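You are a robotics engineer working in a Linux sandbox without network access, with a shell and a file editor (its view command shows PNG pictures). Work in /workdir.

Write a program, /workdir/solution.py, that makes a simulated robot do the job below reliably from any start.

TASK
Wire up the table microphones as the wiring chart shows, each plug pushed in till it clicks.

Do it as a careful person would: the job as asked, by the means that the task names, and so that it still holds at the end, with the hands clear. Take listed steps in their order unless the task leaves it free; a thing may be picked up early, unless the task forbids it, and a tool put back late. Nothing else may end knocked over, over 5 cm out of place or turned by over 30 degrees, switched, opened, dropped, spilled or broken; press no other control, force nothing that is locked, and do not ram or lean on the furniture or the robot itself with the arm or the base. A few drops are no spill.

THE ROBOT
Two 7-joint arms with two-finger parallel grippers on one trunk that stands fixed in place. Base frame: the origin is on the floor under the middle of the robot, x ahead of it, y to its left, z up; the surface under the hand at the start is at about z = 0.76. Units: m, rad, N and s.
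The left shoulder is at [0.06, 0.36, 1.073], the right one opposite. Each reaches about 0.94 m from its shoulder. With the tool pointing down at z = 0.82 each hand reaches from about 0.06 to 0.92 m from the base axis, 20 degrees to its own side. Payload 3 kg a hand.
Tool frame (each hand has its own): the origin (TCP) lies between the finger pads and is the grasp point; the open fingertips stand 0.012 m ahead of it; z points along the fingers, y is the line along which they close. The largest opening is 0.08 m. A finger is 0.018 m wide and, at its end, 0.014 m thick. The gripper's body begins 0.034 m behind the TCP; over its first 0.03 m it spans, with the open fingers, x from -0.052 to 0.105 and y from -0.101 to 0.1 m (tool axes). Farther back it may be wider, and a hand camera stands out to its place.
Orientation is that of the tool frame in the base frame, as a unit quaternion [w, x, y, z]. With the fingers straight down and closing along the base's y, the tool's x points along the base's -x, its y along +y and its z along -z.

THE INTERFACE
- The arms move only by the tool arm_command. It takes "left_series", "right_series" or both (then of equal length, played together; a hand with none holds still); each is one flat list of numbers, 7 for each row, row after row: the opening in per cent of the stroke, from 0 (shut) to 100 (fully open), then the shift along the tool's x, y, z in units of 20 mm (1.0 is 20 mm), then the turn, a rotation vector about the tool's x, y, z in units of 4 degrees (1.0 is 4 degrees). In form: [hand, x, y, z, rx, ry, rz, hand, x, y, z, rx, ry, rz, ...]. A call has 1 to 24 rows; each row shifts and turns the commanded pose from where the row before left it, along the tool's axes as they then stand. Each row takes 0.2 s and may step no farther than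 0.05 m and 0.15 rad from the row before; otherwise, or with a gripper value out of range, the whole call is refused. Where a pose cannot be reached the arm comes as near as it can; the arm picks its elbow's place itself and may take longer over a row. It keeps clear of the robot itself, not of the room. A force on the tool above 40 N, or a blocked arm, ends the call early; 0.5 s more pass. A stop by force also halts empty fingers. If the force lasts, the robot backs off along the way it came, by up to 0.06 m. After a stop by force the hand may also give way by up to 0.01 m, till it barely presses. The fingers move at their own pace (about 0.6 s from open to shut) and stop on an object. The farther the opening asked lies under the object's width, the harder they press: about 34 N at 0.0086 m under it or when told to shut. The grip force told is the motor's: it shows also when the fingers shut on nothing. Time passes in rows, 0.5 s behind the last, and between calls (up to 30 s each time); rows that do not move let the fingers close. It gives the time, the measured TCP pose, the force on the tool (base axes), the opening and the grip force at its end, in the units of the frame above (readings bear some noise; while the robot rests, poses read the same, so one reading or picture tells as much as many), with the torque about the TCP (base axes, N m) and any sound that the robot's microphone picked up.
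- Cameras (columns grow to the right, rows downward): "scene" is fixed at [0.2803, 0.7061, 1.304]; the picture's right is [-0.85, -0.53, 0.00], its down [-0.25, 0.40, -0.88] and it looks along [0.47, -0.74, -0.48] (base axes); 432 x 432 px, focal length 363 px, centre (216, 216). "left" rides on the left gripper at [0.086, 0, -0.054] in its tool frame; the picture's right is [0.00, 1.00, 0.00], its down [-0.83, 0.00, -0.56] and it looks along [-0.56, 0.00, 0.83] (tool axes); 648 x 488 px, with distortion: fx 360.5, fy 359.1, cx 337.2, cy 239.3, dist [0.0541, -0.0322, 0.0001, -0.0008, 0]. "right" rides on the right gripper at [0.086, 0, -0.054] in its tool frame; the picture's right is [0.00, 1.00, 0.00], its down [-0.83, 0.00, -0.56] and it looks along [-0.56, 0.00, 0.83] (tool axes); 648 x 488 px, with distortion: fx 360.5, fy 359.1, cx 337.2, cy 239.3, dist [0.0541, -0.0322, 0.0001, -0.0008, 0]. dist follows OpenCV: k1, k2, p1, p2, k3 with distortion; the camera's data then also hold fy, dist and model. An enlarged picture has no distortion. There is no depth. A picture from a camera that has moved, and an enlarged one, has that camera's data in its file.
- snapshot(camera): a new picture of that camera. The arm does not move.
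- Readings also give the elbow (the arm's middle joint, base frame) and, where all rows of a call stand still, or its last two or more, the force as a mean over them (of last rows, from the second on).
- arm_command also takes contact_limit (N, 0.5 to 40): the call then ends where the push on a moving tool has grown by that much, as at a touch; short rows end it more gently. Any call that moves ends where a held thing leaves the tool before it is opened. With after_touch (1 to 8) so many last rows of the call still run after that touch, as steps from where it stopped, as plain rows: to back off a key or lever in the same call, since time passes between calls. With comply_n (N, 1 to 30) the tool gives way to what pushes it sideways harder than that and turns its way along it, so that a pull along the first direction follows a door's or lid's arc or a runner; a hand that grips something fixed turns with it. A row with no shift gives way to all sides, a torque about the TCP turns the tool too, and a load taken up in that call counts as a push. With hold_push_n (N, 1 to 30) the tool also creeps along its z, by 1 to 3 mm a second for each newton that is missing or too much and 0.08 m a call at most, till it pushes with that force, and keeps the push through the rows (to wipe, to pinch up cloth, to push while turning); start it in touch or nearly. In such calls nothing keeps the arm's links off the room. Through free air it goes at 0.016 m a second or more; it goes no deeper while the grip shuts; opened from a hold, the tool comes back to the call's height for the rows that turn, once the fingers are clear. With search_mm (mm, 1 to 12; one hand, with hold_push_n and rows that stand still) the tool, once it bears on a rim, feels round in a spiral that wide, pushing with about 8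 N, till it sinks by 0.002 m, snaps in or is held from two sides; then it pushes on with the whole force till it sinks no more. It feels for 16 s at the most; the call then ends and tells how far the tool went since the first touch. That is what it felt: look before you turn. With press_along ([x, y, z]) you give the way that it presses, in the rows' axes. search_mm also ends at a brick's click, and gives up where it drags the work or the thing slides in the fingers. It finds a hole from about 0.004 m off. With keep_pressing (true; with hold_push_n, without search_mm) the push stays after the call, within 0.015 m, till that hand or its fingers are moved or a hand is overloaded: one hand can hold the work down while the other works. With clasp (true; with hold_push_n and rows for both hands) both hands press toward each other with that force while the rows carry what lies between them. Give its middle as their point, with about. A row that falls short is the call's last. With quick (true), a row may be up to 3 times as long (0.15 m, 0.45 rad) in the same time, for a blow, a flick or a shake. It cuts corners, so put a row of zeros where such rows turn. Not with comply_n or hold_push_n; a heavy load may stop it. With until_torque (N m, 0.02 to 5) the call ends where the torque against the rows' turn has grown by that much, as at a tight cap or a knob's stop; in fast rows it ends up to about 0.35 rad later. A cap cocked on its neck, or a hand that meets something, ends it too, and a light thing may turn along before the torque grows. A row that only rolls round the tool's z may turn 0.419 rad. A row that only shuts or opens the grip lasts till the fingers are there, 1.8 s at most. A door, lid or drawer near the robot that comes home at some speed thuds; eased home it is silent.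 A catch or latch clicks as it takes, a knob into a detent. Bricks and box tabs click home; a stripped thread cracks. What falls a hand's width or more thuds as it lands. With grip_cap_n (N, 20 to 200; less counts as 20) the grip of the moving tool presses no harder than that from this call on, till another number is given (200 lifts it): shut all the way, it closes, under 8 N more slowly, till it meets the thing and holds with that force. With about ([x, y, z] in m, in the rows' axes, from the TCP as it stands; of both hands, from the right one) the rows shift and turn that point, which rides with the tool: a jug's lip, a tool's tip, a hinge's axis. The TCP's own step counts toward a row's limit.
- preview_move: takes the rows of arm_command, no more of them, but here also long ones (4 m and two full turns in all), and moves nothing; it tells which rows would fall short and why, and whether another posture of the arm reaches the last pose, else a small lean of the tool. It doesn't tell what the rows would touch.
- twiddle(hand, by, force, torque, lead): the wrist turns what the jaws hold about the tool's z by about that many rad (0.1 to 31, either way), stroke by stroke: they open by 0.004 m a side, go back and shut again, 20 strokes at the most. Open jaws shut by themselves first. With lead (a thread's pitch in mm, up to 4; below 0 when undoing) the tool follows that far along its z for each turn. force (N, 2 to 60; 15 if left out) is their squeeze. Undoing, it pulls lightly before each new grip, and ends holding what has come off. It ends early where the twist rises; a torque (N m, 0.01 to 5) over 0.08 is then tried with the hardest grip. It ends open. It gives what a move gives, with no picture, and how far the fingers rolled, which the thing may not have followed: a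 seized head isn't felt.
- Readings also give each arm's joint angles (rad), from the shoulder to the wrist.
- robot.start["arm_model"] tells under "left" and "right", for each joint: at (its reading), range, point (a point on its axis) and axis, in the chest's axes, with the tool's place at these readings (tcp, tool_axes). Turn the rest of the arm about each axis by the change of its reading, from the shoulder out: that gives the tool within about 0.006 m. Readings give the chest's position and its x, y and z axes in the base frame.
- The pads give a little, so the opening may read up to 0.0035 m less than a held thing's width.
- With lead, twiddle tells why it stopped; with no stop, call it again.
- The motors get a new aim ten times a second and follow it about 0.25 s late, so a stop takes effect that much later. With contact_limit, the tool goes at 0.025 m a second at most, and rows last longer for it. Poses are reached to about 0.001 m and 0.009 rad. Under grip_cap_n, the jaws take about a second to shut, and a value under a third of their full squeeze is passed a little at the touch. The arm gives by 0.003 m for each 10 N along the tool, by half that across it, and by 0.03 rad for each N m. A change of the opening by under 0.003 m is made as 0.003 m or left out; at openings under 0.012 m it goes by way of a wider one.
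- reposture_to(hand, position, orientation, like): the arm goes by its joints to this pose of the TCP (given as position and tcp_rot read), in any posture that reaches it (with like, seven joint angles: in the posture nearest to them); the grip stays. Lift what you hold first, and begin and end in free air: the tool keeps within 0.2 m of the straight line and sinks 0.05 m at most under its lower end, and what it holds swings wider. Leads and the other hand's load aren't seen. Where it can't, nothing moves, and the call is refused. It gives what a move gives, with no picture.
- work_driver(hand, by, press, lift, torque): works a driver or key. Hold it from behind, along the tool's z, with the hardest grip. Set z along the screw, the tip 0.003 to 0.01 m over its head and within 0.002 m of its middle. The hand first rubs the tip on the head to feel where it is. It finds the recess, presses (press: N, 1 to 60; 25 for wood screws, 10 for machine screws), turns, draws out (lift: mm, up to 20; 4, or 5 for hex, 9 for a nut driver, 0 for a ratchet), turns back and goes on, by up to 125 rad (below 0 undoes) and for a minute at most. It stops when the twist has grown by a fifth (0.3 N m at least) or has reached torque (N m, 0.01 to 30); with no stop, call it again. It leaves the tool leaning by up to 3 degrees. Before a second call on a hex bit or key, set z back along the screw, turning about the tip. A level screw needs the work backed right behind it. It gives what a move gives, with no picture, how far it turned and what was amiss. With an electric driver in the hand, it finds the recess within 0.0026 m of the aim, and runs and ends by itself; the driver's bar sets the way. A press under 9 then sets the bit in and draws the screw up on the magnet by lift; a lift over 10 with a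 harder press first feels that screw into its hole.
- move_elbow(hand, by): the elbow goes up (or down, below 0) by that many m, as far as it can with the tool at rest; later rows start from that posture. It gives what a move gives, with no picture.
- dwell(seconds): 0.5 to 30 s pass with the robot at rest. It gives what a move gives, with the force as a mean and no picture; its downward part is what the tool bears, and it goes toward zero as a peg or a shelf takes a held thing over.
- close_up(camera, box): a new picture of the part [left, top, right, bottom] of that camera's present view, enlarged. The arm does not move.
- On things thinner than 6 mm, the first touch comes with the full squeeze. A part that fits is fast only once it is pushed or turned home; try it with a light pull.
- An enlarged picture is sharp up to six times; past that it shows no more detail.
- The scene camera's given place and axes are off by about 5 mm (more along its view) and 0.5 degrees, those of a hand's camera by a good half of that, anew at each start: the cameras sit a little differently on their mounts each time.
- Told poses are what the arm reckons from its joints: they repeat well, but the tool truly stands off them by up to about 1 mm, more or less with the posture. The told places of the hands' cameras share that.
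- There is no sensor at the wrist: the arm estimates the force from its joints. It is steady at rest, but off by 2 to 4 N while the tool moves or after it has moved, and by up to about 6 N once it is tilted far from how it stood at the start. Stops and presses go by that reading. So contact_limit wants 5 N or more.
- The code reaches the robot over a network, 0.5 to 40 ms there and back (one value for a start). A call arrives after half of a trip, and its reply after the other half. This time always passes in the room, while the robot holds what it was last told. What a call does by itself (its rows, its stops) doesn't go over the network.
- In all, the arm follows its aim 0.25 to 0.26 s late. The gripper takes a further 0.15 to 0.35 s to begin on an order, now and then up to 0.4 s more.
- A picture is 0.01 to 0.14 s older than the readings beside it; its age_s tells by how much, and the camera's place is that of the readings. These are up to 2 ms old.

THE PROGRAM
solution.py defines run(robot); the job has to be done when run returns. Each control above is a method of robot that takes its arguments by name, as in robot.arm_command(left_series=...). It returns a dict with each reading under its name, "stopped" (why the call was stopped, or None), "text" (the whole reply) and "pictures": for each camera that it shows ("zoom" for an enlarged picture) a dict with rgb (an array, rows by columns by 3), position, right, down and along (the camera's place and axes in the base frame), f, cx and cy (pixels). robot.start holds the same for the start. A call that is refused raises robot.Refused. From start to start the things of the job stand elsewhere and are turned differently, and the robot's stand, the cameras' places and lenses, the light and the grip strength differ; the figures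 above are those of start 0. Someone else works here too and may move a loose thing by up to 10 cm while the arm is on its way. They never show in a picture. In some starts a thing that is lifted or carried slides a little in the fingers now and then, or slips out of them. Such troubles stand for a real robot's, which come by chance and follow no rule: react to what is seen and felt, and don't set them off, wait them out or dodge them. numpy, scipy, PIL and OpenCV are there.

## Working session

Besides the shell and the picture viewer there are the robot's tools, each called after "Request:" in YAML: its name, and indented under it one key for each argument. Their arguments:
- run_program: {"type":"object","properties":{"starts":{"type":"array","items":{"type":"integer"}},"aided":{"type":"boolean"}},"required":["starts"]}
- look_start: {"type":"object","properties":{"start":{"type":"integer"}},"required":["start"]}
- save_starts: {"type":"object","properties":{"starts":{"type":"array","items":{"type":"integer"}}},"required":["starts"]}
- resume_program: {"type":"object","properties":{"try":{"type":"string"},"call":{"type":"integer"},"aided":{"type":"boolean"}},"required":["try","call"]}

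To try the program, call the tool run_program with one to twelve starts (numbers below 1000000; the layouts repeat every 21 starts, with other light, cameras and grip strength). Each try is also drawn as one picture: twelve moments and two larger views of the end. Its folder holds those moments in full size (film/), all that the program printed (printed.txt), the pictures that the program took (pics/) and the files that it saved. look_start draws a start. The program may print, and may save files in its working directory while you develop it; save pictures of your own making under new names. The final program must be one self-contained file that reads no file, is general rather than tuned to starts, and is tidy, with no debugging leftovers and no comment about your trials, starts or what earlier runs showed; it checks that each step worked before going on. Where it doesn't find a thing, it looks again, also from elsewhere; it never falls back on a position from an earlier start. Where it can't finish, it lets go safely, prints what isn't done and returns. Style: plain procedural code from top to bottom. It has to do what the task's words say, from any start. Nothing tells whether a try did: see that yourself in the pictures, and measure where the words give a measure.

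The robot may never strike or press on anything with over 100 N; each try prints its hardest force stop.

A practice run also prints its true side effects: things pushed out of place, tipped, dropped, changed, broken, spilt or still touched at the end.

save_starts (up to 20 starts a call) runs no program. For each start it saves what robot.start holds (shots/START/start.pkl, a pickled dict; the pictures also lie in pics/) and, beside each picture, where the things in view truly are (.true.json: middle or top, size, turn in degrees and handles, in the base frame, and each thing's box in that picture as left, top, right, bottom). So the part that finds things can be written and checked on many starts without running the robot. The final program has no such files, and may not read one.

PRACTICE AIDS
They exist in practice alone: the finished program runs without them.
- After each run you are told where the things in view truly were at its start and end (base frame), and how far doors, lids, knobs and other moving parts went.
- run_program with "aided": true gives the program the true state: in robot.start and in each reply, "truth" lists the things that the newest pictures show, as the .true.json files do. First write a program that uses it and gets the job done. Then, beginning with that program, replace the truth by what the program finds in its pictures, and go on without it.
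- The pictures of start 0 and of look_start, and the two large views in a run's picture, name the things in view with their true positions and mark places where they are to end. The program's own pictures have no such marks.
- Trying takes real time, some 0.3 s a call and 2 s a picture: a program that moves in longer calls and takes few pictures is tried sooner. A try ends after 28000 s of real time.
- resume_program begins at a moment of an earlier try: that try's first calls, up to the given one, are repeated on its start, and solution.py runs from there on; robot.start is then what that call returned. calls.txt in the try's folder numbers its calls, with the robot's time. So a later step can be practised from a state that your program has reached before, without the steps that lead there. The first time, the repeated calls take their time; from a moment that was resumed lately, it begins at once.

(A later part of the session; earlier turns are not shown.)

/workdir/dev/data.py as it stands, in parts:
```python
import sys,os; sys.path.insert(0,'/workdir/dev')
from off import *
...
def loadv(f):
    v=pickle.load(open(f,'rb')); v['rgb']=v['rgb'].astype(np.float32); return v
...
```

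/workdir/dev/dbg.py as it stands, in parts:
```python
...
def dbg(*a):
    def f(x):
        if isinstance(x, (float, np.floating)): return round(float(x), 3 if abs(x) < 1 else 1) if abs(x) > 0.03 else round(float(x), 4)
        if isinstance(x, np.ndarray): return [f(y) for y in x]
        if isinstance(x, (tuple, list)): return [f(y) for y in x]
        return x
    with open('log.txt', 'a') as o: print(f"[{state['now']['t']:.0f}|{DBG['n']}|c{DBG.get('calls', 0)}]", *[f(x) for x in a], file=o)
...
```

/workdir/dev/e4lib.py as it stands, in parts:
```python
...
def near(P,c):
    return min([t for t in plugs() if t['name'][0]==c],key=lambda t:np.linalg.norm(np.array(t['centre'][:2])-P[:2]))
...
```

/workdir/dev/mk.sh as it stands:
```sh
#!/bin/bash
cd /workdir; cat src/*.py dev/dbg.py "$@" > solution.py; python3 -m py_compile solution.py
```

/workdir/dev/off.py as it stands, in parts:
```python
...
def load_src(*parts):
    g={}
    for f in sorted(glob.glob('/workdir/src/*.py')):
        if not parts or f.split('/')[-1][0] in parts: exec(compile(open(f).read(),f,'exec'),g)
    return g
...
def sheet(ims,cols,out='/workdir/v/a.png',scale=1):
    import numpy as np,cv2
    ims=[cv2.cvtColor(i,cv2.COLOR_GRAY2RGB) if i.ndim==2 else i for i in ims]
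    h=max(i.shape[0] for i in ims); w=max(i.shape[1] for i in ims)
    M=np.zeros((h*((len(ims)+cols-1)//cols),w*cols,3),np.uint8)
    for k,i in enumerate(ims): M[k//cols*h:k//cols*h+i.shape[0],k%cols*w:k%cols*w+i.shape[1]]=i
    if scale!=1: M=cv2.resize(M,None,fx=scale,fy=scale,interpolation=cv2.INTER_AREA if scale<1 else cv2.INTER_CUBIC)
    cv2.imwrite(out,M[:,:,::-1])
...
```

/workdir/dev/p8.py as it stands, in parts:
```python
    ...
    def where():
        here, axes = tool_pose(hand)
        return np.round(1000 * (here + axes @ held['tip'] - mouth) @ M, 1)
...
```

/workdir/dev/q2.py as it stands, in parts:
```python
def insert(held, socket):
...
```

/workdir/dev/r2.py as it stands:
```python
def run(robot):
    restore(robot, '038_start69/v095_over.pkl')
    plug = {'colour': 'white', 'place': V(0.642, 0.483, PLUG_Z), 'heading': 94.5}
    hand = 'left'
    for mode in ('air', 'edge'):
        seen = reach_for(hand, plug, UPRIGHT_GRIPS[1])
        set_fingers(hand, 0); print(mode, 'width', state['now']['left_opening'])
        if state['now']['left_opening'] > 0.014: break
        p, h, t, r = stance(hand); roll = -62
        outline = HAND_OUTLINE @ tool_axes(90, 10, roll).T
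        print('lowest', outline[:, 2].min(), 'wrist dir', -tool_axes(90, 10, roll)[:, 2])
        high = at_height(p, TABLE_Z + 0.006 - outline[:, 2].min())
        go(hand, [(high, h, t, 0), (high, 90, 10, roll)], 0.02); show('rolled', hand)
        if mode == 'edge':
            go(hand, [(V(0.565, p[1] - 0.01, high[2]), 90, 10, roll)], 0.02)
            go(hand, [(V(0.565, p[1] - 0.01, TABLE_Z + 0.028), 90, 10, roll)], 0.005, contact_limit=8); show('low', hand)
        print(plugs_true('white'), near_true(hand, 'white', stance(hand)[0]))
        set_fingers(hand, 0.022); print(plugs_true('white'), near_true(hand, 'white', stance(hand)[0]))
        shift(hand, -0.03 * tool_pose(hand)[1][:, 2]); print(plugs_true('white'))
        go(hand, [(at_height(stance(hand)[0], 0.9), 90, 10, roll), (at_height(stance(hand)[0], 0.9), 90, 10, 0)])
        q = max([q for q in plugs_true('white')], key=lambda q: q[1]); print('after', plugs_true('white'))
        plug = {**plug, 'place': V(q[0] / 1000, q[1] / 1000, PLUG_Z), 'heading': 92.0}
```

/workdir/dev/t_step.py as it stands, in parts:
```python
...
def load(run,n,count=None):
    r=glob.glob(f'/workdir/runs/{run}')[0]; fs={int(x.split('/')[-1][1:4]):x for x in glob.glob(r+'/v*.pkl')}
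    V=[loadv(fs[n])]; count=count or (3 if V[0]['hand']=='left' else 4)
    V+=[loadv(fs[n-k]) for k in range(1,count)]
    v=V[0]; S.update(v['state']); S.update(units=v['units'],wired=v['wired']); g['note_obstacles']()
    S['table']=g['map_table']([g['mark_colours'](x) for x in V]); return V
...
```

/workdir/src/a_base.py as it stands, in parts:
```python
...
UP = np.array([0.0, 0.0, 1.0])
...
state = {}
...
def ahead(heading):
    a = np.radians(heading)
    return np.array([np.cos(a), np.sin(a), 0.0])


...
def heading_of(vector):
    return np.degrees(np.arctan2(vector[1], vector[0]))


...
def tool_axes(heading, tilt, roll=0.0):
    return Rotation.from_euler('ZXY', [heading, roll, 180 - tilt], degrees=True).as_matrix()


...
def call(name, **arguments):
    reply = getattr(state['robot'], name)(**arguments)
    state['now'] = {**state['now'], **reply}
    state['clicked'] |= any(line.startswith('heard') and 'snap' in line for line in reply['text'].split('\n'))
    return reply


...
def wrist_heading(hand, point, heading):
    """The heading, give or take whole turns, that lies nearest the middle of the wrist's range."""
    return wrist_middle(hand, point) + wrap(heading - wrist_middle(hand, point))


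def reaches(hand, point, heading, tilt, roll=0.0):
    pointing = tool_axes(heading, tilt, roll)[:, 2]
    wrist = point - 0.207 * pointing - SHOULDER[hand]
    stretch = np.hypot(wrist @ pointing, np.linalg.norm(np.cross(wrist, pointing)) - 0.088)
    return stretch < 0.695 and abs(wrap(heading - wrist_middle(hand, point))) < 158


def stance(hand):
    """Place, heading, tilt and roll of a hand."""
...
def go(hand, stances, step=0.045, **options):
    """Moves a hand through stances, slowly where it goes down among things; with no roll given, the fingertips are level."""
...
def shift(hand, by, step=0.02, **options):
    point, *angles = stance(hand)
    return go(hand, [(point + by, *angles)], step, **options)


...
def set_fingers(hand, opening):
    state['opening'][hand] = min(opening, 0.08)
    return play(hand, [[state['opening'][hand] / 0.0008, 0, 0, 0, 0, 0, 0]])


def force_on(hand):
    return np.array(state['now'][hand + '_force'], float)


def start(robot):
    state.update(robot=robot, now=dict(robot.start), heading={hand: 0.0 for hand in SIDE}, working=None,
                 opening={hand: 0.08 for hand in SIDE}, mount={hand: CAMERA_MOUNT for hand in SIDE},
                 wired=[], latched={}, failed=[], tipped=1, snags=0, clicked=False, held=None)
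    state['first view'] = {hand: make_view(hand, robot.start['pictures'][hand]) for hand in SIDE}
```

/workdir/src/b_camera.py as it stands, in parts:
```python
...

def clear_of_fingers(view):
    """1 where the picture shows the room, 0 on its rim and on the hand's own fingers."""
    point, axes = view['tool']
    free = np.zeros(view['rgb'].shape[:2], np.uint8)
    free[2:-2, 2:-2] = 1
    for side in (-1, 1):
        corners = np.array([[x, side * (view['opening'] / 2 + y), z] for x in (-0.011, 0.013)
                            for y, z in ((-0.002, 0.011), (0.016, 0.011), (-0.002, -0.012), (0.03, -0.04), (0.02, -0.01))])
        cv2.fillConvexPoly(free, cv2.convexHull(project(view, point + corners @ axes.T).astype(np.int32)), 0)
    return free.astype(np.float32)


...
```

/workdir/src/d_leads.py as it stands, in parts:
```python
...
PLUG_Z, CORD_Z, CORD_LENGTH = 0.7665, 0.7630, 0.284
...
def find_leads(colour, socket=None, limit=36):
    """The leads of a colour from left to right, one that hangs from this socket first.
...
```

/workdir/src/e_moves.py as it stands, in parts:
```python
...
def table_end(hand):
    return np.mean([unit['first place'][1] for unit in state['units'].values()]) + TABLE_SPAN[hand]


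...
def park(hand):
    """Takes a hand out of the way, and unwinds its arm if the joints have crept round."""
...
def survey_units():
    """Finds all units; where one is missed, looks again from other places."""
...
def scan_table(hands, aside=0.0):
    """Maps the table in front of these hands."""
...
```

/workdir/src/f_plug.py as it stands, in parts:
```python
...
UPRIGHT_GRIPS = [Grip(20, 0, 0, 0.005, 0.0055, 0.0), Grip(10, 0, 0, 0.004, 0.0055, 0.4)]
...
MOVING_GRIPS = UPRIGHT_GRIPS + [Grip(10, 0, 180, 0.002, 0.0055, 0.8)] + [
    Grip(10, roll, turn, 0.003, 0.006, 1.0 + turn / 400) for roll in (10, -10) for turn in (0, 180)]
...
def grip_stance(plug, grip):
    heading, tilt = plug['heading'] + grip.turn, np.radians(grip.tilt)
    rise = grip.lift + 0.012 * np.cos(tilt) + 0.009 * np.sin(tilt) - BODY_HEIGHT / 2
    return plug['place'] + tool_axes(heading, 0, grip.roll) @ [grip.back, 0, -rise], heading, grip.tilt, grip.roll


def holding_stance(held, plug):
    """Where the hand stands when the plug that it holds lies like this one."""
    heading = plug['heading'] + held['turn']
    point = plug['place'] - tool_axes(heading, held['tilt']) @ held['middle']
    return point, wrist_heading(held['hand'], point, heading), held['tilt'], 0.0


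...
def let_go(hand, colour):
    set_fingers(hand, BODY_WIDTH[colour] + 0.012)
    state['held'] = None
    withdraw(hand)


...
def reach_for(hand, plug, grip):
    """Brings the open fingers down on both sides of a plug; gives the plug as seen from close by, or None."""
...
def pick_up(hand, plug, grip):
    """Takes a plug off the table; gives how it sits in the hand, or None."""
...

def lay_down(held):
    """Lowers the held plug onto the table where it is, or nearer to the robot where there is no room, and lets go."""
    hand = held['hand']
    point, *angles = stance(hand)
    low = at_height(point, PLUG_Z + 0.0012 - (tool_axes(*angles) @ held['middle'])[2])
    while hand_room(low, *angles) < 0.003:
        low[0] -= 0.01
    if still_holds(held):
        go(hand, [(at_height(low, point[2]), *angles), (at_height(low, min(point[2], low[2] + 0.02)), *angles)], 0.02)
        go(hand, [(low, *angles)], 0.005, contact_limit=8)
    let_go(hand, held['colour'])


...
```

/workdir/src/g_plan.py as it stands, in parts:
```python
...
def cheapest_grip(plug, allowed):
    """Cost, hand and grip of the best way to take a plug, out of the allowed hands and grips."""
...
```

```bash
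cd /workdir && python - <<'E'
import re
p='src/f_plug.py'; s=open(p).read()
s=s.replace('''def lay_down(held):''','''def peeling(plug, other):
    """The places through which a plug goes as its lead is lifted off the table without being dragged, till it hangs free."""
    heading = heading_of(plug['place'] - other['place'])
    back = np.minimum(other['place'] + 0.06 * ahead(heading), [0.67, 9, 9]) - plug['place']
    places = [plug['place'] + (1 - np.cos(angle)) * back + 0.30 * np.sin(angle) * UP for angle in np.radians([10, 25, 45, 65, 90])]
    return [{'place': place, 'heading': heading} for place in places + [places[-1] + 0.07 * UP]]


def lay_down(held):''')
open(p,'w').write(s)
E
cat > dev/r20.py <<'E'

def run(robot):
    start(robot); survey_units()
    def hoist(hand, colour, x, y, which=0):
        scan_table([hand]); leads = find_leads(colour, limit=54)
        if not leads: dbg('no lead', colour); return
        lead = leads[which]
        opts = []
        for plug, other in (lead['plugs'], lead['plugs'][::-1]):
            h = 90 * np.sign(plug['place'][1] - other['place'][1])
            c = np.array([x, y, PLUG_Z]); moved = ({**plug, 'place': c + 0.161 * ahead(h), 'heading': h}, {**other, 'place': c - 0.161 * ahead(h), 'heading': -h})
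            ok = {(hand, g): 0.0 for g in MOVING_GRIPS if all(reaches(hand, *grip_stance(p, g._replace(roll=0))) for p in (peeling(plug, other)[-1], peeling(*moved)[-1], moved[0]))}
            opts.append((*cheapest_grip(plug, ok), plug, other, moved))
        cost, _, grip, plug, other, moved = min(opts, key=lambda o: o[0])
        dbg('HOIST', colour, cost, grip, plug['place'], plug['heading'])
        if not grip: return
        held = pick_up(hand, plug, grip)
        if not held: return
        def truth(tag):
            call('snapshot', camera='scene')
            T = [(t['centre'], round(t['yaw'] + 90), t['tilt'], t['foot_top_z']) for t in state['now']['truth'] if 'plug' in t['name'] and colour in t['name'] and np.linalg.norm(np.array(t['centre'][:2]) - stance(hand)[0][:2]) < 0.4]
            dbg('   ', tag, stance(hand), T)
        go(hand, [holding_stance(held, p) for p in peeling(plug, other)], 0.025); truth('top')
        go(hand, [holding_stance(held, p) for p in peeling(*moved)[::-1]], 0.025)
        lay_down(held); dbg('   want', moved[0]['place'], moved[1]['place']); truth('down')
    hoist('left', 'red', 0.595, table_end('left') - 0.161)
    hoist('left', 'white', 0.65, table_end('left') - 0.161)
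    hoist('left', 'blue', 0.62, table_end('left') - 0.55)
    scan_table(['left'])
    hoist('right', 'blue', 0.595, table_end('right') + 0.161, -1)
    hoist('right', 'blue', 0.65, table_end('right') + 0.161, 1)
    scan_table(['right'])
E
dev/mk.sh dev/r20.py
```

```text
(no output)
```

Request:
run_program:
  starts: [111,101,79,75]
  aided: true

```text
start 111: the program ran to its end; ended at 236 s after 162 calls; force stops 0; side effects: none; picture: runs/048_start111/film.png
truly, at the start (base frame, m): red audio lead middle [0.62, 0.067, 0.763]; red audio plug middle [0.597, 0.231, 0.766], turned 7.0 degrees; red audio plug middle [0.644, -0.096, 0.766], turned -172.0 degrees; white usb lead middle [0.637, 0.179, 0.765]; white usb plug middle [0.666, 0.338, 0.767], turned -19.0 degrees; white usb plug middle [0.635, 0.017, 0.766], turned -177.0 degrees; blue network lead middle [0.644, 0.25, 0.763]; blue network plug middle [0.608, 0.411, 0.766], turned 9.0 degrees; blue network plug middle [0.68, 0.09, 0.766], turned -169.0 degrees; blue network lead middle [0.669, -0.216, 0.763]; blue network plug middle [0.696, -0.054, 0.766], turned -11.0 degrees; blue network plug middle [0.647, -0.379, 0.766], turned 174.0 degrees; blue network lead middle [0.622, -0.334, 0.763]; blue network plug middle [0.649, -0.172, 0.766], turned -10.0 degrees; blue network plug middle [0.595, -0.496, 0.766], turned 170.0 degrees; blue network lead middle [0.724, -0.332, 0.763]
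truly, at the end (base frame, m): red audio lead middle [0.596, 0.463, 0.764]; red audio plug middle [0.595, 0.298, 0.768], turned 180.0 degrees; white usb lead middle [0.649, 0.464, 0.764]; white usb plug middle [0.647, 0.626, 0.767], turned 4.0 degrees; white usb plug middle [0.646, 0.302, 0.767], turned 179.0 degrees; blue network lead middle [0.629, 0.074, 0.764]; blue network plug middle [0.621, 0.238, 0.767], turned 3.0 degrees; blue network plug middle [0.62, -0.09, 0.766], turned 171.0 degrees; blue network lead middle [0.649, -0.624, 0.764]; blue network plug middle [0.653, -0.46, 0.766], turned -5.0 degrees; blue network lead middle [0.596, -0.625, 0.764]; blue network plug middle [0.6, -0.461, 0.766], turned -4.0 degrees; blue network lead middle [0.724, -0.332, 0.763]; blue network plug middle [0.725, -0.167, 0.766], turned 0.0 degrees; blue network plug middle [0.723, -0.496, 0.766], turned 180.0 degrees; seat one microphone middle [0.896, 0.042, 0.921], turned -89.0 degrees

start 101: the program ran to its end; ended at 229 s after 164 calls; force stops 0; side effects: none; picture: runs/048_start101/film.png
truly, at the start (base frame, m): red audio lead middle [0.582, 0.177, 0.764]; red audio plug middle [0.572, 0.339, 0.767], turned 10.0 degrees; red audio plug middle [0.578, 0.013, 0.766], turned -177.0 degrees; white usb lead middle [0.601, 0.295, 0.764]; white usb plug middle [0.61, 0.455, 0.766], turned -7.0 degrees; white usb plug middle [0.643, 0.146, 0.767], turned -147.0 degrees; blue network lead middle [0.718, 0.165, 0.763]; blue network plug middle [0.687, 0.326, 0.766], turned 11.0 degrees; blue network plug middle [0.749, 0.003, 0.766], turned -169.0 degrees; blue network lead middle [0.585, -0.268, 0.763]; blue network plug middle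 [0.577, -0.103, 0.766], turned 3.0 degrees; blue network plug middle [0.593, -0.432, 0.766], turned -177.0 degrees; blue network lead middle [0.66, -0.185, 0.763]; blue network plug middle [0.651, -0.021, 0.766], turned 3.0 degrees; blue network plug middle [0.668, -0.35, 0.766], turned -177.0 degrees; blue network lead middle [0.721, -0.307, 0.763]
truly, at the end (base frame, m): red audio lead middle [0.57, 0.512, 0.764]; red audio plug middle [0.595, 0.673, 0.768], turned -10.0 degrees; red audio plug middle [0.584, 0.354, 0.766], turned -160.0 degrees; white usb lead middle [0.644, 0.504, 0.764]; white usb plug middle [0.654, 0.666, 0.767], turned -4.0 degrees; white usb plug middle [0.651, 0.344, 0.766], turned -171.0 degrees; blue network lead middle [0.624, 0.125, 0.764]; blue network plug middle [0.63, 0.29, 0.766], turned -1.0 degrees; blue network plug middle [0.623, -0.039, 0.767], turned -179.0 degrees; blue network lead middle [0.648, -0.43, 0.768]; blue network lead middle [0.661, -0.185, 0.763]; blue network plug middle [0.657, -0.021, 0.766], turned 0.0 degrees; blue network plug middle [0.653, -0.41, 0.785], turned 3.0 degrees; seat two microphone middle [0.891, -0.072, 0.921], turned -93.0 degrees; seat one microphone middle [0.905, 0.09, 0.921], turned -90.0 degrees; seat three microphone middle [0.905, -0.232, 0.921], turned -92.0 degrees

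start 79: the program ran to its end; ended at 211 s after 149 calls; force stops 0; side effects: none; picture: runs/048_start79/film.png
truly, at the start (base frame, m): red audio lead middle [0.672, 0.164, 0.763]; red audio plug middle [0.666, 0.329, 0.766], turned 3.0 degrees; red audio plug middle [0.676, -0.001, 0.766], turned -179.0 degrees; white usb lead middle [0.705, 0.244, 0.763]; white usb plug middle [0.656, 0.399, 0.766], turned 15.0 degrees; white usb plug middle [0.76, 0.091, 0.766], turned -163.0 degrees; blue network lead middle [0.709, 0.201, 0.765]; blue network plug middle [0.703, 0.364, 0.766], turned 6.0 degrees; blue network plug middle [0.711, 0.037, 0.766], turned -176.0 degrees; blue network lead middle [0.599, -0.262, 0.763]; blue network plug middle [0.601, -0.097, 0.766], turned -1.0 degrees; blue network plug middle [0.597, -0.426, 0.766], turned 179.0 degrees; blue network lead middle [0.748, -0.212, 0.764]; blue network plug middle [0.778, -0.05, 0.766], turned -8.0 degrees; blue network plug middle [0.709, -0.372, 0.767], turned 166.0 degrees; blue network lead middle [0.722, -0.308, 0.763]
truly, at the end (base frame, m): red audio lead middle [0.595, 0.514, 0.764]; red audio plug middle [0.588, 0.678, 0.767], turned 6.0 degrees; red audio plug middle [0.594, 0.35, 0.768], turned 180.0 degrees; white usb lead middle [0.651, 0.504, 0.764]; white usb plug middle [0.651, 0.665, 0.768], turned -1.0 degrees; white usb plug middle [0.654, 0.342, 0.766], turned -176.0 degrees; blue network lead middle [0.708, 0.172, 0.763]; blue network plug middle [0.697, 0.336, 0.766], turned 1.0 degrees; blue network plug middle [0.744, 0.013, 0.766], turned -161.0 degrees; blue network lead middle [0.647, -0.444, 0.768]; blue network lead middle [0.753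, -0.213, 0.763]; blue network plug middle [0.778, -0.05, 0.766], turned -8.0 degrees; blue network plug middle [0.739, -0.377, 0.766], turned 179.0 degrees; blue network lead middle [0.666, -0.587, 0.767]; seat one microphone middle [0.912, 0.085, 0.921], turned -90.0 degrees; seat two microphone middle [0.931, -0.069, 0.921], turned -90.0 degrees

start 75: the program ran to its end; ended at 230 s after 162 calls; force stops 0; side effects: none; picture: runs/048_start75/film.png
truly, at the start (base frame, m): red audio lead middle [0.622, 0.243, 0.763]; red audio plug middle [0.649, 0.405, 0.766], turned -21.0 degrees; red audio plug middle [0.621, 0.078, 0.766], turned 177.0 degrees; white usb lead middle [0.656, 0.179, 0.763]; white usb plug middle [0.665, 0.342, 0.766], turned -5.0 degrees; white usb plug middle [0.655, 0.017, 0.766], turned -180.0 degrees; blue network lead middle [0.726, 0.277, 0.763]; blue network plug middle [0.698, 0.439, 0.766], turned 10.0 degrees; blue network plug middle [0.754, 0.115, 0.766], turned -170.0 degrees; blue network lead middle [0.599, -0.274, 0.763]; blue network plug middle [0.613, -0.11, 0.766], turned -5.0 degrees; blue network plug middle [0.584, -0.438, 0.766], turned 175.0 degrees; blue network lead middle [0.724, -0.146, 0.763]; blue network plug middle [0.698, 0.015, 0.766], turned 4.0 degrees; blue network plug middle [0.757, -0.306, 0.766], turned -170.0 degrees; blue network lead middle [0.72, -0.22, 0.764]
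truly, at the end (base frame, m): red audio lead middle [0.59, 0.508, 0.764]; red audio plug middle [0.593, 0.672, 0.768], turned 0.0 degrees; red audio plug middle [0.591, 0.343, 0.766], turned -176.0 degrees; white usb lead middle [0.643, 0.505, 0.764]; white usb plug middle [0.647, 0.666, 0.767], turned -1.0 degrees; white usb plug middle [0.651, 0.343, 0.766], turned -172.0 degrees; blue network lead middle [0.623, 0.129, 0.764]; blue network plug middle [0.63, 0.294, 0.766], turned -2.0 degrees; blue network plug middle [0.618, -0.034, 0.767], turned -180.0 degrees; blue network lead middle [0.724, -0.146, 0.763]; blue network plug middle [0.698, 0.015, 0.766], turned 3.0 degrees; blue network plug middle [0.757, -0.306, 0.766], turned -170.0 degrees; blue network plug middle [0.671, -0.41, 0.766], turned -15.0 degrees; seat two microphone middle [0.914, -0.065, 0.921], turned -89.0 degrees; seat one microphone middle [0.912, 0.085, 0.921], turned -90.0 degrees; seat three microphone middle [0.947, -0.234, 0.921], turned -93.0 degrees
```

```bash
cd /workdir && for s in 111 101 79 75; do echo == $s; grep -E "HOIST|top|down|want|stopped|landed|no lead" runs/048_start$s/log.txt | cut -c1-210; done; ls runs/048_start101/*.pkl | xargs -n1 basename | tr '\n' ' ' | sed 's/.pkl//g'
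```

```text
== 111
[25|8|c18] HOIST red 0.663 [20, 0, 0, 0.005, 0.0055, 0.0] [0.647, -0.096, 0.766] -81.5
[42|9|c29]     top [[0.608, 0.174, 1.1], -81.5, 20.2, -0.031] [[[0.61, 0.165, 1.1], -81, 90, [1.1, 1.1]]]
[55|9|c35]    want [0.595, 0.297, 0.766] [0.595, 0.619, 0.766]
[55|9|c36]     down [[0.593, 0.308, 0.9], -90.3, 19.5, 0.055] [[[0.595, 0.298, 0.768], 270, 84, [0.759, 0.777]]]
[63|13|c44] HOIST white 2.0 [20, 0, 0, 0.005, 0.0055, 0.0] [0.637, 0.0155, 0.766] -87.0
[83|14|c56]     top [[0.662, 0.284, 1.2], -95.5, 20.1, 0.231] [[[0.662, 0.28, 1.1], 265, 94, [1.1, 1.1]]]
[96|14|c62]    want [0.65, 0.297, 0.766] [0.65, 0.619, 0.766]
[96|14|c63]     down [[0.64, 0.306, 0.898], -90.1, 19.5, 0.187] [[[0.646, 0.302, 0.769], 267, 89, [0.76, 0.778]]]
[106|18|c72] HOIST blue 1.7 [10, 0, 180, 0.002, 0.0055, 0.8] [0.609, 0.409, 0.766] 97.0
[121|19|c80]     top [[0.668, 0.149, 1.1], -77.0, 10.2, 0.064] [[[0.666, 0.158, 1.1], 103, 90, [1.1, 1.1]], [[0.684, 0.082, 0.852], -72, 3, [0.827, 0.877]], [[0.696, -0.054, 0.766], 79, 90, [0.76, 0.773]], [[0.
[133|19|c86]    want [0.62, 0.23, 0.766] [0.62, -0.092, 0.766]
[133|19|c87]     down [[0.619, 0.228, 0.9], -89.5, 10.4, -0.044] [[[0.621, 0.238, 0.767], 93, 87, [0.759, 0.775]], [[0.62, -0.09, 0.766], 261, 90, [0.76, 0.773]], [[0.696, -0.054, 0.766], 79, 90, [0.76, 0.773]]
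[152|28|c106] HOIST blue 0.551 [20, 0, 0, 0.005, 0.0055, 0.0] [0.594, -0.497, 0.766] -98.5
[172|29|c117]     top [[0.64, -0.227, 1.2], -99.9, 19.9, 0.087] [[[0.62, -0.09, 0.766], 261, 90, [0.76, 0.773]], [[0.696, -0.054, 0.766], 79, 90, [0.76, 0.773]], [[0.647, -0.379, 0.766], 264, 90, [0.76, 0.773]]
[185|29|c123]    want [0.595, -0.791, 0.766] [0.595, -0.469, 0.766]
[185|29|c124]     down [[0.597, -0.782, 0.9], -89.8, 19.9, -0.042] [[[0.6, -0.461, 0.766], 86, 90, [0.76, 0.773]], [[0.596, -0.789, 0.767], -90, 86, [0.759, 0.776]]]
[195|34|c134] HOIST blue 0.966 [10, 0, 180, 0.002, 0.0055, 0.8] [0.647, -0.379, 0.766] -94.5
[213|35|c145]     top [[0.671, -0.116, 1.1], 81.3, 10.2, 0.042] [[[0.621, 0.238, 0.767], 93, 87, [0.759, 0.775]], [[0.62, -0.09, 0.766], 261, 90, [0.76, 0.773]], [[0.69, -0.039, 0.851], 76, 1, [0.826, 0.876]], 
[227|35|c151]    want [0.65, -0.791, 0.766] [0.65, -0.469, 0.766]
[227|35|c152]     down [[0.65, -0.788, 0.899], 90.1, 10.4, 0.154] [[[0.653, -0.46, 0.766], 85, 90, [0.76, 0.773]], [[0.65, -0.788, 0.767], -90, 85, [0.759, 0.776]], [[0.6, -0.461, 0.766], 86, 90, [0.76, 0.773]]
== 101
[24|8|c18] HOIST red 2.3 [10, 0, 180, 0.002, 0.0055, 0.8] [0.572, 0.339, 0.766] 100.0
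[42|9|c30]     top [[0.577, 0.076, 1.1], -88.9, 10.0, -0.0109] [[[0.576, 0.078, 1.1], 91, 88, [1.1, 1.1]], [[0.579, 0.02, 0.851], -84, 6, [0.826, 0.877]]]
[55|9|c36]    want [0.595, 0.671, 0.766] [0.595, 0.349, 0.766]
[55|9|c37]     down [[0.595, 0.668, 0.9], -90.1, 10.1, 0.088] [[[0.595, 0.673, 0.768], 80, 83, [0.758, 0.777]], [[0.584, 0.354, 0.766], -70, 90, [0.76, 0.773]]]
[62|13|c45] HOIST white 0.254 [20, 0, 0, 0.005, 0.0055, 0.0] [0.606, 0.445, 0.766] 80.0
[80|14|c56]     top [[0.574, 0.174, 1.1], 83.3, 19.9, 0.031] [[[0.574, 0.178, 1.1], 83, 94, [1.1, 1.1]], [[0.566, 0.104, 0.85], 268, 2, [0.827, 0.873]]]
[92|14|c62]    want [0.65, 0.671, 0.766] [0.65, 0.349, 0.766]
[92|14|c63]     down [[0.65, 0.663, 0.9], 90.2, 20.0, -0.122] [[[0.654, 0.666, 0.767], 86, 87, [0.76, 0.775]], [[0.651, 0.344, 0.766], -81, 90, [0.76, 0.773]]]
[100|18|c71] HOIST blue 6.8 [10, 10, 0, 0.003, 0.006, 1.0] [0.75, 0.004, 0.766] -81.5
[118|19|c83]     top [[0.673, 0.27, 1.1], -79.3, 9.8, -0.353] [[[0.65, 0.34, 0.851], 102, 1, [0.826, 0.875]], [[0.673, 0.265, 1.1], -80, 91, [1.1, 1.1]], [[0.577, -0.103, 0.766], 93, 90, [0.76, 0.773]], [[0.651
[129|19|c89]    want [0.62, -0.04, 0.766] [0.62, 0.282, 0.766]
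[129|19|c90]     down [[0.62, -0.034, 0.9], -90.1, 10.1, 0.257] [[[0.63, 0.29, 0.766], 89, 90, [0.76, 0.773]], [[0.623, -0.039, 0.767], -89, 87, [0.759, 0.775]], [[0.577, -0.103, 0.766], 93, 90, [0.76, 0.773]],
[147|27|c107] HOIST blue 2.2 [20, 0, 0, 0.005, 0.0055, 0.0] [0.689, -0.146, 0.766] 101.5
[164|28|c116]     top [[0.671, -0.412, 1.2], 100.7, 20.0, 0.089] [[[0.623, -0.039, 0.767], -89, 87, [0.759, 0.775]], [[0.577, -0.103, 0.766], 93, 90, [0.76, 0.773]], [[0.657, -0.021, 0.766], 90, 90, [0.76, 0.77
[174|28|c120]    stopped right stopped in row 4 (right hand): the force on the tool changed by as much as was asked; the commanded pose now lies on the row's line, as far along as t [[0.595, -0.427, 0.793], 90.
[177|28|c122]    want [0.595, -0.417, 0.766] [0.595, -0.739, 0.766]
[177|28|c123]     down [[0.596, -0.427, 0.899], 90.2, 19.9, -0.202] [[[0.623, -0.039, 0.767], -89, 87, [0.759, 0.775]], [[0.577, -0.103, 0.766], 93, 90, [0.76, 0.773]], [[0.668, -0.35, 0.766], -87, 90, [0.76, 0
[185|32|c131] HOIST blue 0.968 [20, 0, 0, 0.005, 0.0055, 0.0] [0.594, -0.422, 0.766] 93.0
[193|33|c135]    stopped right stopped in row 3 (right hand): the force on the tool changed by as much as was asked; the commanded pose now lies on the row's line, as far along as t [[0.595, -0.424, 0.799], 81.
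[193|33|c135]   landed 19.2
[210|34|c149]     top [[0.616, -0.695, 1.1], 94.8, 19.9, 0.146] [[[0.608, -0.572, 0.856], 91, 8, [0.83, 0.881]], [[0.615, -0.691, 1.1], -85, 93, [1.1, 1.1]], [[0.668, -0.35, 0.766], -87, 90, [0.76, 0.773]]]
[219|34|c153]    stopped right stopped in row 5 (right hand): the force on the tool changed by as much as was asked; the commanded pose now lies on the row's line, as far along as t [[0.652, -0.427, 0.784], 89.
[221|34|c155]    want [0.65, -0.417, 0.766] [0.65, -0.739, 0.766]
[221|34|c156]     down [[0.651, -0.426, 0.901], 89.9, 20.0, -0.385] [[[0.623, -0.039, 0.767], -89, 87, [0.759, 0.775]], [[0.654, -0.425, 0.769], -88, 77, [0.757, 0.781]], [[0.668, -0.35, 0.766], -87, 90, [0.76,
== 79
[21|8|c18] HOIST red 0.708 [20, 0, 0, 0.005, 0.0055, 0.0] [0.679, 0.001, 0.766] -88.5
[38|9|c29]     top [[0.668, 0.273, 1.1], -88.0, 20.1, 0.219] [[[0.662, 0.347, 0.852], 97, 2, [0.827, 0.877]], [[0.669, 0.266, 1.1], -88, 90, [1.1, 1.1]]]
[52|9|c35]    want [0.595, 0.348, 0.766] [0.595, 0.67, 0.766]
[52|9|c36]     down [[0.594, 0.357, 0.899], -89.8, 19.8, -0.122] [[[0.588, 0.678, 0.767], 96, 90, [0.76, 0.773]], [[0.594, 0.35, 0.768], 270, 85, [0.759, 0.776]]]
[59|13|c44] HOIST white 1.7 [10, 10, 180, 0.003, 0.006, 1.4] [0.659, 0.399, 0.766] 103.0
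[76|14|c55]     top [[0.668, 0.147, 1.2], -71.5, 10.0, 0.0072] [[[0.669, 0.145, 1.1], 108, 90, [1.1, 1.1]], [[0.685, 0.104, 0.848], -51, 9, [0.824, 0.871]]]
[89|14|c61]    want [0.65, 0.67, 0.766] [0.65, 0.348, 0.766]
[89|14|c62]     down [[0.651, 0.668, 0.9], -89.8, 10.4, 0.147] [[[0.651, 0.665, 0.768], 89, 84, [0.759, 0.777]], [[0.654, 0.342, 0.766], -86, 90, [0.76, 0.773]]]
[100|18|c71] HOIST blue 1.3 [10, 10, 0, 0.003, 0.006, 1.0] [0.719, 0.0193, 0.766] -83.0
[134|27|c99] HOIST blue 0.704 [10, 0, 0, 0.004, 0.0055, 0.4] [0.709, -0.145, 0.766] 94.5
[151|28|c108]     top [[0.669, -0.416, 1.1], 94.9, 10.1, 0.058] [[[0.601, -0.097, 0.766], 89, 90, [0.76, 0.773]], [[0.597, -0.426, 0.766], 269, 90, [0.76, 0.773]], [[0.778, -0.05, 0.766], 82, 90, [0.76, 0.773]]
[161|28|c112]    stopped right stopped in row 4 (right hand): the force on the tool changed by as much as was asked; the commanded pose now lies on the row's line, as far along as t [[0.597, -0.425, 0.792], 90.
[164|28|c114]    want [0.595, -0.418, 0.766] [0.595, -0.74, 0.766]
[164|28|c115]     down [[0.596, -0.425, 0.899], 90.0, 10.4, 0.0] [[[0.601, -0.097, 0.766], 89, 90, [0.76, 0.773]], [[0.739, -0.377, 0.766], 269, 90, [0.76, 0.773]], [[0.596, -0.421, 0.779], 90, 90, [0.773, 0.78
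[172|32|c123] HOIST blue 0.281 [20, 0, 0, 0.005, 0.0055, 0.0] [0.597, -0.424, 0.766] 91.5
[190|33|c134]     top [[0.621, -0.695, 1.1], 95.3, 20.3, -0.037] [[[0.613, -0.572, 0.857], 91, 11, [0.831, 0.882]], [[0.621, -0.699, 1.1], -85, 94, [1.1, 1.1]], [[0.739, -0.377, 0.766], 269, 90, [0.76, 0.773]],
[199|33|c138]    stopped right stopped in row 5 (right hand): the force on the tool changed by as much as was asked; the commanded pose now lies on the row's line, as far along as t [[0.652, -0.428, 0.784], 90.
[202|33|c140]    want [0.65, -0.418, 0.766] [0.65, -0.74, 0.766]
[202|33|c141]     down [[0.652, -0.428, 0.899], 89.3, 20.3, 0.034] [[[0.647, -0.593, 0.766], 92, 90, [0.76, 0.773]], [[0.653, -0.431, 0.77], -88, 73, [0.757, 0.784]], [[0.778, -0.05, 0.766], 82, 90, [0.76, 0.77
== 75
[24|8|c18] HOIST red 0.311 [20, 0, 0, 0.005, 0.0055, 0.0] [0.648, 0.404, 0.766] 68.5
[41|9|c30]     top [[0.627, 0.135, 1.1], 85.0, 20.2, 0.229] [[[0.628, 0.144, 1.1], 85, 90, [1.1, 1.1]], [[0.624, 0.068, 0.851], -89, 3, [0.826, 0.876]]]
[54|9|c36]    want [0.595, 0.673, 0.766] [0.595, 0.351, 0.766]
[54|9|c37]     down [[0.592, 0.662, 0.899], 90.2, 19.6, 0.052] [[[0.593, 0.672, 0.768], 90, 85, [0.759, 0.776]], [[0.591, 0.343, 0.766], -86, 90, [0.76, 0.773]]]
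[61|13|c45] HOIST white 1.2 [10, -10, 0, 0.003, 0.006, 1.0] [0.666, 0.344, 0.766] 81.5
[79|14|c57]     top [[0.655, 0.073, 1.1], 87.9, 10.1, -0.3] [[[0.655, 0.075, 1.1], 89, 90, [1.1, 1.1]], [[0.656, -0.011, 0.855], -79, 2, [0.832, 0.877]]]
[94|14|c63]    want [0.65, 0.673, 0.766] [0.65, 0.351, 0.766]
[94|14|c64]     down [[0.648, 0.663, 0.9], 90.3, 9.8, 0.214] [[[0.647, 0.666, 0.767], 89, 86, [0.759, 0.776]], [[0.651, 0.343, 0.766], -82, 90, [0.76, 0.773]]]
[101|18|c72] HOIST blue 3.0 [10, 10, 0, 0.003, 0.006, 1.0] [0.756, 0.115, 0.766] -78.5
[119|19|c84]     top [[0.668, 0.381, 1.2], -80.0, 9.8, 0.119] [[[0.625, 0.46, 0.856], 101, 5, [0.831, 0.881]], [[0.669, 0.377, 1.1], -81, 90, [1.1, 1.1]], [[0.698, 0.015, 0.766], 94, 90, [0.76, 0.773]]]
[131|19|c90]    want [0.62, -0.038, 0.766] [0.62, 0.284, 0.766]
[131|19|c91]     down [[0.619, -0.03, 0.9], -90.1, 9.7, 0.088] [[[0.63, 0.294, 0.766], 88, 90, [0.76, 0.773]], [[0.618, -0.034, 0.767], -90, 86, [0.759, 0.775]], [[0.613, -0.11, 0.766], 85, 90, [0.76, 0.773]], 
[148|27|c108] HOIST blue 0.125 [20, 0, 0, 0.005, 0.0055, 0.0] [0.614, -0.109, 0.766] 84.5
[166|28|c119]     top [[0.59, -0.384, 1.1], 85.1, 19.6, 0.0275] [[[0.618, -0.034, 0.767], -90, 86, [0.759, 0.775]], [[0.591, -0.379, 1.1], 85, 90, [1.1, 1.1]], [[0.721, -0.057, 0.767], 83, 89, [0.76, 0.774]]]
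[179|28|c125]    want [0.595, -0.415, 0.766] [0.595, -0.737, 0.766]
[179|28|c126]     down [[0.595, -0.424, 0.9], 89.8, 19.3, -0.053] [[[0.618, -0.034, 0.767], -90, 86, [0.759, 0.775]], [[0.596, -0.418, 0.767], 90, 86, [0.759, 0.775]], [[0.721, -0.057, 0.767], 83, 89, [0.76, 0.
[191|32|c136] HOIST blue 1.3 [10, 10, 0, 0.003, 0.006, 1.0] [0.738, -0.382, 0.766] -83.0
[209|33|c147]     top [[0.671, -0.117, 1.1], -87.3, 10.0, -0.32] [[[0.618, -0.034, 0.767], -90, 86, [0.759, 0.775]], [[0.698, 0.015, 0.766], 93, 90, [0.76, 0.773]], [[0.757, -0.306, 0.766], -80, 90, [0.76, 0.77
[222|33|c153]    want [0.65, -0.737, 0.766] [0.65, -0.415, 0.766]
[222|33|c154]     down [[0.65, -0.728, 0.9], -89.8, 10.0, -0.102] [[[0.671, -0.41, 0.766], 75, 90, [0.76, 0.773]], [[0.65, -0.735, 0.767], -88, 86, [0.759, 0.776]]]
v001_unit v002_unit v003_unit v004_unit v005_over v006_over v007_over v008_over v009_hover v010_over v011_over v012_over v013_over v014_hover v015_over v016_over v017_over v018_over v019_hover v020_over v021_over v022_over v023_over v024_over v025_over v026_over v027_over v028_hover v029_over v030_over v031_over v032_over v033_hover v034_hover v035_over v036_over v037_over v038_over 
```

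```bash
cd /workdir && cat > dev/maps2.py <<'E'
# maps2.py cols scale RUN:n,n RUN:n ... : top views of scans from several runs on one sheet
import sys,re; sys.path.insert(0,'/workdir/dev')
from data import *
g=load_src('a','b','c','d'); ims=[]
for a in sys.argv[3:]:
    r,ns=a.split(':'); fs={int(f.split('/')[-1][1:4]):f for f in glob.glob(glob.glob(f'/workdir/runs/{r}')[0]+'/v*.pkl')}
    for n in map(int,ns.split(',')):
        V=[]; k=n
        while k in fs and fs[k].endswith('_over.pkl') and len(V)<5:
            v=loadv(fs[k]); k-=1
            if V and v['hand' if 'hand' in v else 't']!=V[0]['hand' if 'hand' in v else 't'] and 'hand' in v: break
            V.append(v)
        y0=0.78 if np.mean([v['origin'][1] for v in V])>0 else 0.17
        x,y=np.meshgrid(np.arange(0.87,0.52,-0.001),np.arange(y0,y0-1.03,-0.001),indexing='ij'); P=np.dstack([x,y,0*x+0.765])
        best=np.full(x.shape,9.0); im=np.zeros(x.shape+(3,),np.uint8)
        for v in V:
            px=g['project'](v,P); d=np.where(g['sample'](g['clear_of_fingers'](v),px)>.99,np.linalg.norm(P-v['origin'],axis=-1),9); m=d<best
            im[m]=g['sample'](v['rgb'],px)[m]; best=np.minimum(best,d)
        cv2.putText(im,f"{r.split('start')[-1]} v{n} t{V[0]['t']:.0f}",(4,22),0,0.8,(0,255,0),2); ims.append(im)
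sheet(ims,int(sys.argv[1]),scale=float(sys.argv[2]))
E
grep -n "def make_view" -A14 src/b_camera.py | head -30; python dev/maps2.py 3 0.55 048_start111:22,38 048_start101:23,27,32,38 048_start79:18,22,27,32,37 048_start75:23,27,32,37 2>&1 | tail -3
```

```text
9:def make_view(hand, picture):
10-    point, axes = tool_pose(hand)
11-    return {'rgb': picture['rgb'].astype(np.float32), 'tool': (point, axes),
12-            'origin': point + axes @ state['mount'][hand],
13-            'axes': np.array([picture['right'], picture['down'], picture['along']], float),
14-            'focal': np.array([picture['f'], picture.get('fy', picture['f'])]),
15-            'centre': np.array([picture['cx'], picture['cy']]) - 0.5,
16-            'dist': np.array(picture.get('dist', np.zeros(5)), float),
17-            'opening': state['now'][hand + '_opening'], 'hand': hand}
18-
19-
20-def look(hand):
21-    return make_view(hand, call('snapshot', camera=hand)['pictures'][hand])
22-
23-
```

View /workdir/v/a.png

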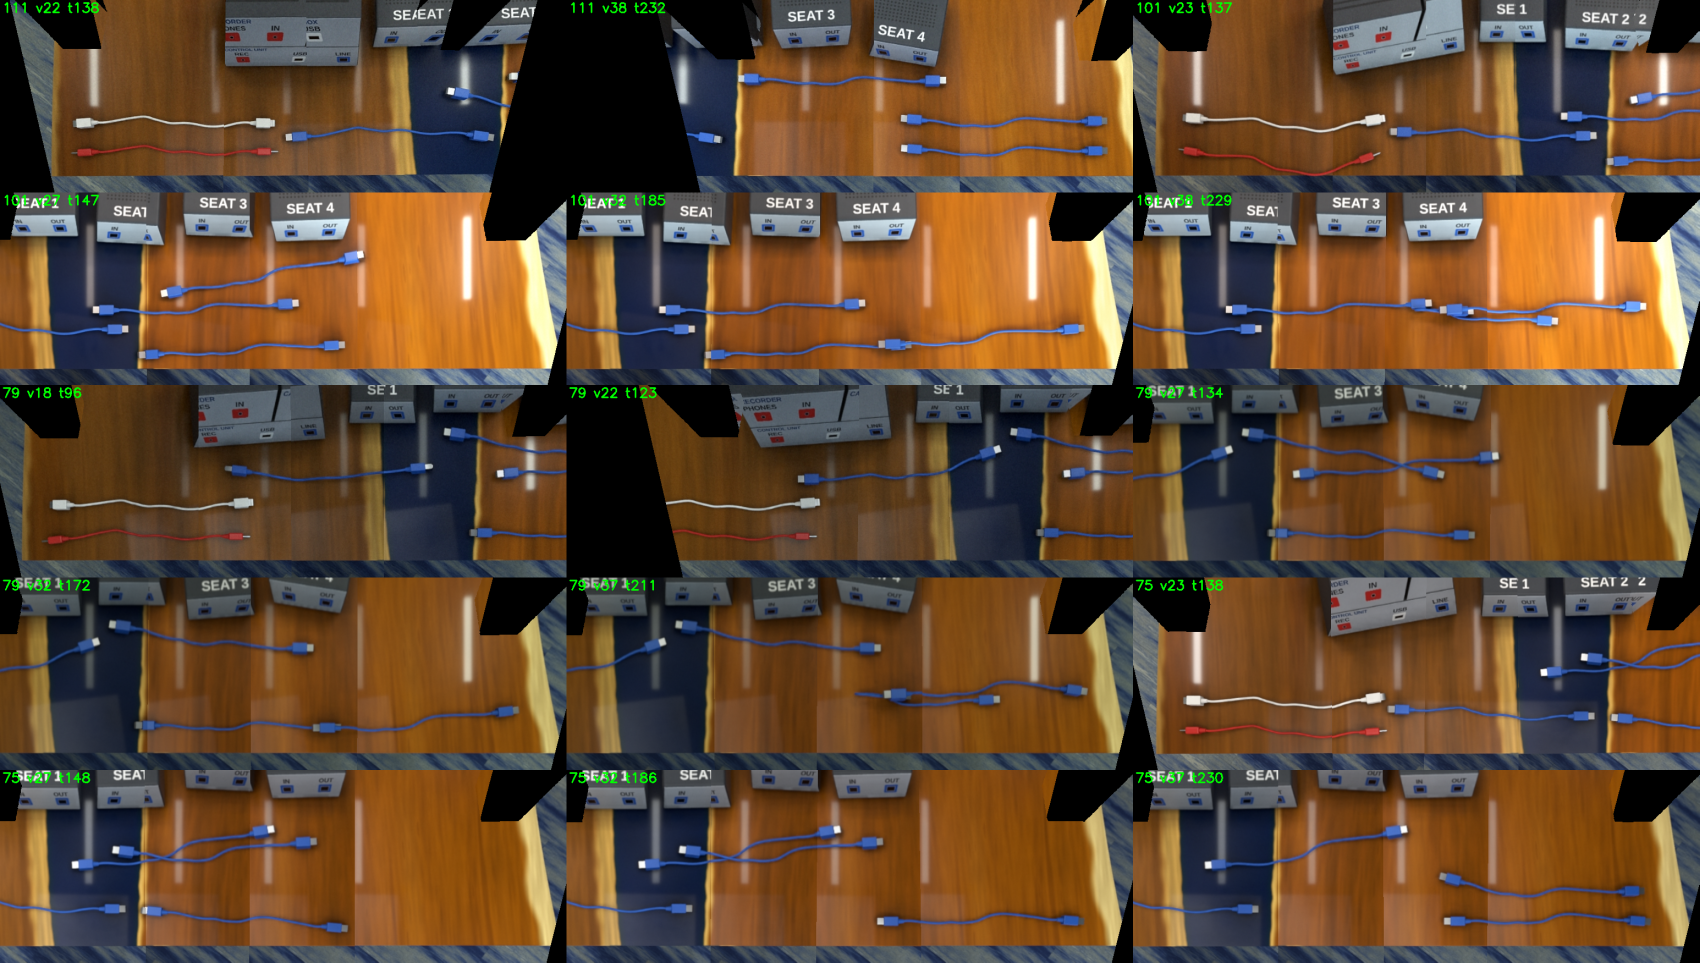

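```bash
cd /workdir; python - <<'E'
import sys; sys.path.insert(0,'/workdir/dev')
from data import *
import collections
for run in ('045','038','048'):
    C=collections.Counter(); 
    for d in sorted(glob.glob(f'/workdir/runs/{run}_*')):
        seen=set(); out=[]
        for f in sorted(glob.glob(d+'/v*_hover.pkl')):
            v=pickle.load(open(f,'rb')); p=v['tool'][0]
            T=[t for t in v['truth'] or [] if 'plug' in t['name'] and np.linalg.norm(np.array(t['centre'][:2])-p[:2])<0.03 and t['centre'][2]<0.78]
            if T: t=min(T,key=lambda t:np.linalg.norm(np.array(t['centre'][:2])-p[:2])); out.append(t['tilt'])
        print(d[-12:],out)
E
```

```text
/045_start63 [90, 90, 90, 90, 90, 90, 90, 90, 90, 90, 90, 90, 90, 90, 90]
/045_start64 [90, 90, 90, 90, 90, 90, 90, 90, 90, 90, 90, 90]
/045_start66 [90, 89, 90, 90, 90, 90, 90, 90, 90]
/045_start67 [90, 90, 90, 90, 90, 90, 90, 90, 90, 90, 90, 90, 90, 90, 90, 90]
/045_start73 [90, 90, 90, 90, 90, 90, 90, 90, 90, 90, 89, 90, 90, 90, 90, 90, 90, 90]
/045_start78 [90, 90, 90, 90, 90, 90, 90, 90, 90, 90, 90]
/038_start55 [90, 90, 90, 90, 90, 90, 90, 90, 90, 90, 90, 90, 90, 90, 90, 90, 90, 90, 90, 90]
/038_start59 [90, 90, 90, 90, 90, 90, 90, 90, 90, 90, 90, 90, 90, 90, 89, 90, 90, 90]
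/038_start60 [90, 90, 90, 90, 90, 90, 90, 90, 90, 90, 90, 90, 90]
/038_start61 [90, 90, 90, 90, 90, 90, 90, 90, 90, 90, 90, 90, 90]
/038_start65 [90, 90, 90, 90, 90, 90, 90, 90, 90, 90, 90, 90, 90, 90, 90, 90]
/038_start69 [90, 90, 90, 90, 90, 90, 90, 90, 90, 90, 90, 90, 90, 90, 90, 90, 90, 90, 90, 90, 90, 90, 90, 90, 90, 90, 90, 90, 90, 90, 90, 90, 90, 90]
048_start101 [88, 90, 90, 90, 90, 90]
048_start111 [90, 90, 90, 90, 90]
/048_start75 [90, 90, 90, 90, 90]
/048_start79 [90, 90, 90, 90, 90]
```

```bash
cd /workdir && python - <<'E'
p='src/f_plug.py'; s=open(p).read()
s=s.replace('''    heading = plug['heading'] + held['turn']
    point = plug['place'] - tool_axes(heading, held['tilt']) @ held['middle']
    return point, wrist_heading(held['hand'], point, heading), held['tilt'], 0.0
''','''    heading, tilt = plug['heading'] + held['turn'], held['tilt'] + plug.get('nose up', 0) * np.cos(np.radians(held['turn']))
    point = plug['place'] - tool_axes(heading, tilt) @ held['middle']
    return point, wrist_heading(held['hand'], point, heading), tilt, 0.0
''')
a=s.index('def peeling'); b=s.index('def lay_down')
s=s[:a]+'''def peeling(plug, other, top=45):
    """The places through which a plug goes as its lead is lifted off the table without being dragged, till it hangs free."""
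    heading, angles = heading_of(plug['place'] - other['place']), np.radians([10, 25, 45, 65, 90, 90])
    back = np.minimum(other['place'] + 0.06 * (1 - top / 100) * ahead(heading), [0.67, 9, 9]) - plug['place']
    rises = (0.30 + 0.0003 * top) * np.sin(angles) + [0, 0, 0, 0, 0, 0.05]
    return [{'place': plug['place'] + (1 - np.cos(angle)) * back + rise * UP, 'heading': heading, 'nose up': top * min(angle, 1.1) / 1.1}
            for angle, rise in zip(angles, rises)]


'''+s[b:]
open(p,'w').write(s)
E
cat > dev/r21.py <<'E'

def run(robot):
    start(robot); survey_units()
    def truth(hand, colour, near):
        call('snapshot', camera='scene')
        T = [t for t in state['now']['truth'] if 'plug' in t['name'] and colour in t['name'] and np.linalg.norm(np.array(t['centre'][:2]) - near[:2]) < 0.035]
        return [([int(1000 * c) for c in t['centre']], round(t['yaw'] + 90), t['tilt']) for t in T]
    def hoist(hand, colour, which, end, top, turn, press=False):
        scan_table([hand]); leads = find_leads(colour, limit=54)
        if not leads: dbg('no lead', colour); return
        lead = sorted(leads, key=lambda l: l['cord'][:, 0].mean())[which]
        plug, other = sorted(lead['plugs'], key=lambda p: -end * p['place'][1])
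        h = 90 * end; c = (plug['place'] + other['place']) / 2
        moved = ({**plug, 'place': c + 0.161 * ahead(h), 'heading': h}, {**other, 'place': c - 0.161 * ahead(h), 'heading': -h})
        cost, _, grip = cheapest_grip(plug, {(hand, g): 0.0 for g in MOVING_GRIPS if g.turn == turn})
        dbg('HOIST', hand, colour, end, top, cost, grip, plug['place'], plug['heading'])
        if not grip: return
        held = pick_up(hand, plug, grip)
        if not held: return
        way = [holding_stance(held, p) for p in peeling(plug, other, top)]
        go(hand, way, 0.025)
        dbg('    top', 1000 * (stance(hand)[0] - way[-1][0]), np.subtract(stance(hand)[1:], way[-1][1:]), state['now'][hand + '_joint angles'])
        go(hand, [holding_stance(held, p) for p in peeling(*moved, top)[::-1] + [{**moved[0], 'place': moved[0]['place'] + 0.02 * UP}]], 0.025)
        lay_down(held); park(hand) if False else None
        dbg('    down', moved[0]['place'], truth(hand, colour, moved[0]['place']), truth(hand, colour, moved[1]['place']), state['now'][hand + '_joint angles'])
        if press:
            grip = UPRIGHT_GRIPS[0]; seen = reach_for(hand, moved[0], grip)
            if seen:
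                set_fingers(hand, 0.0); z = stance(hand)[0][2]
                dbg('    press 0', force_on(hand), truth(hand, colour, moved[0]['place']))
                for k in range(6):
                    shift(hand, -0.0015 * UP)
                    dbg('    press', 1000 * (stance(hand)[0][2] - z), force_on(hand), truth(hand, colour, moved[0]['place']))
                shift(hand, 0.03 * UP); dbg('    press up', truth(hand, colour, moved[0]['place'])); shift(hand, -0.02 * UP); let_go(hand, colour)
    hoist('left', 'red', 0, -1, 0, 0, True)
    hoist('left', 'red', 0, 1, 30, 0)
    hoist('left', 'white', 0, -1, 45, 0)
    hoist('left', 'white', 0, 1, 45, 180)
    hoist('right', 'blue', 0, 1, 60, 0)
    hoist('right', 'blue', 0, -1, 60, 180)
    hoist('right', 'blue', 1, 1, 30, 180)
    hoist('right', 'blue', 1, -1, 45, 0)
E
dev/mk.sh dev/r21.py
```

```text
(no output)
```

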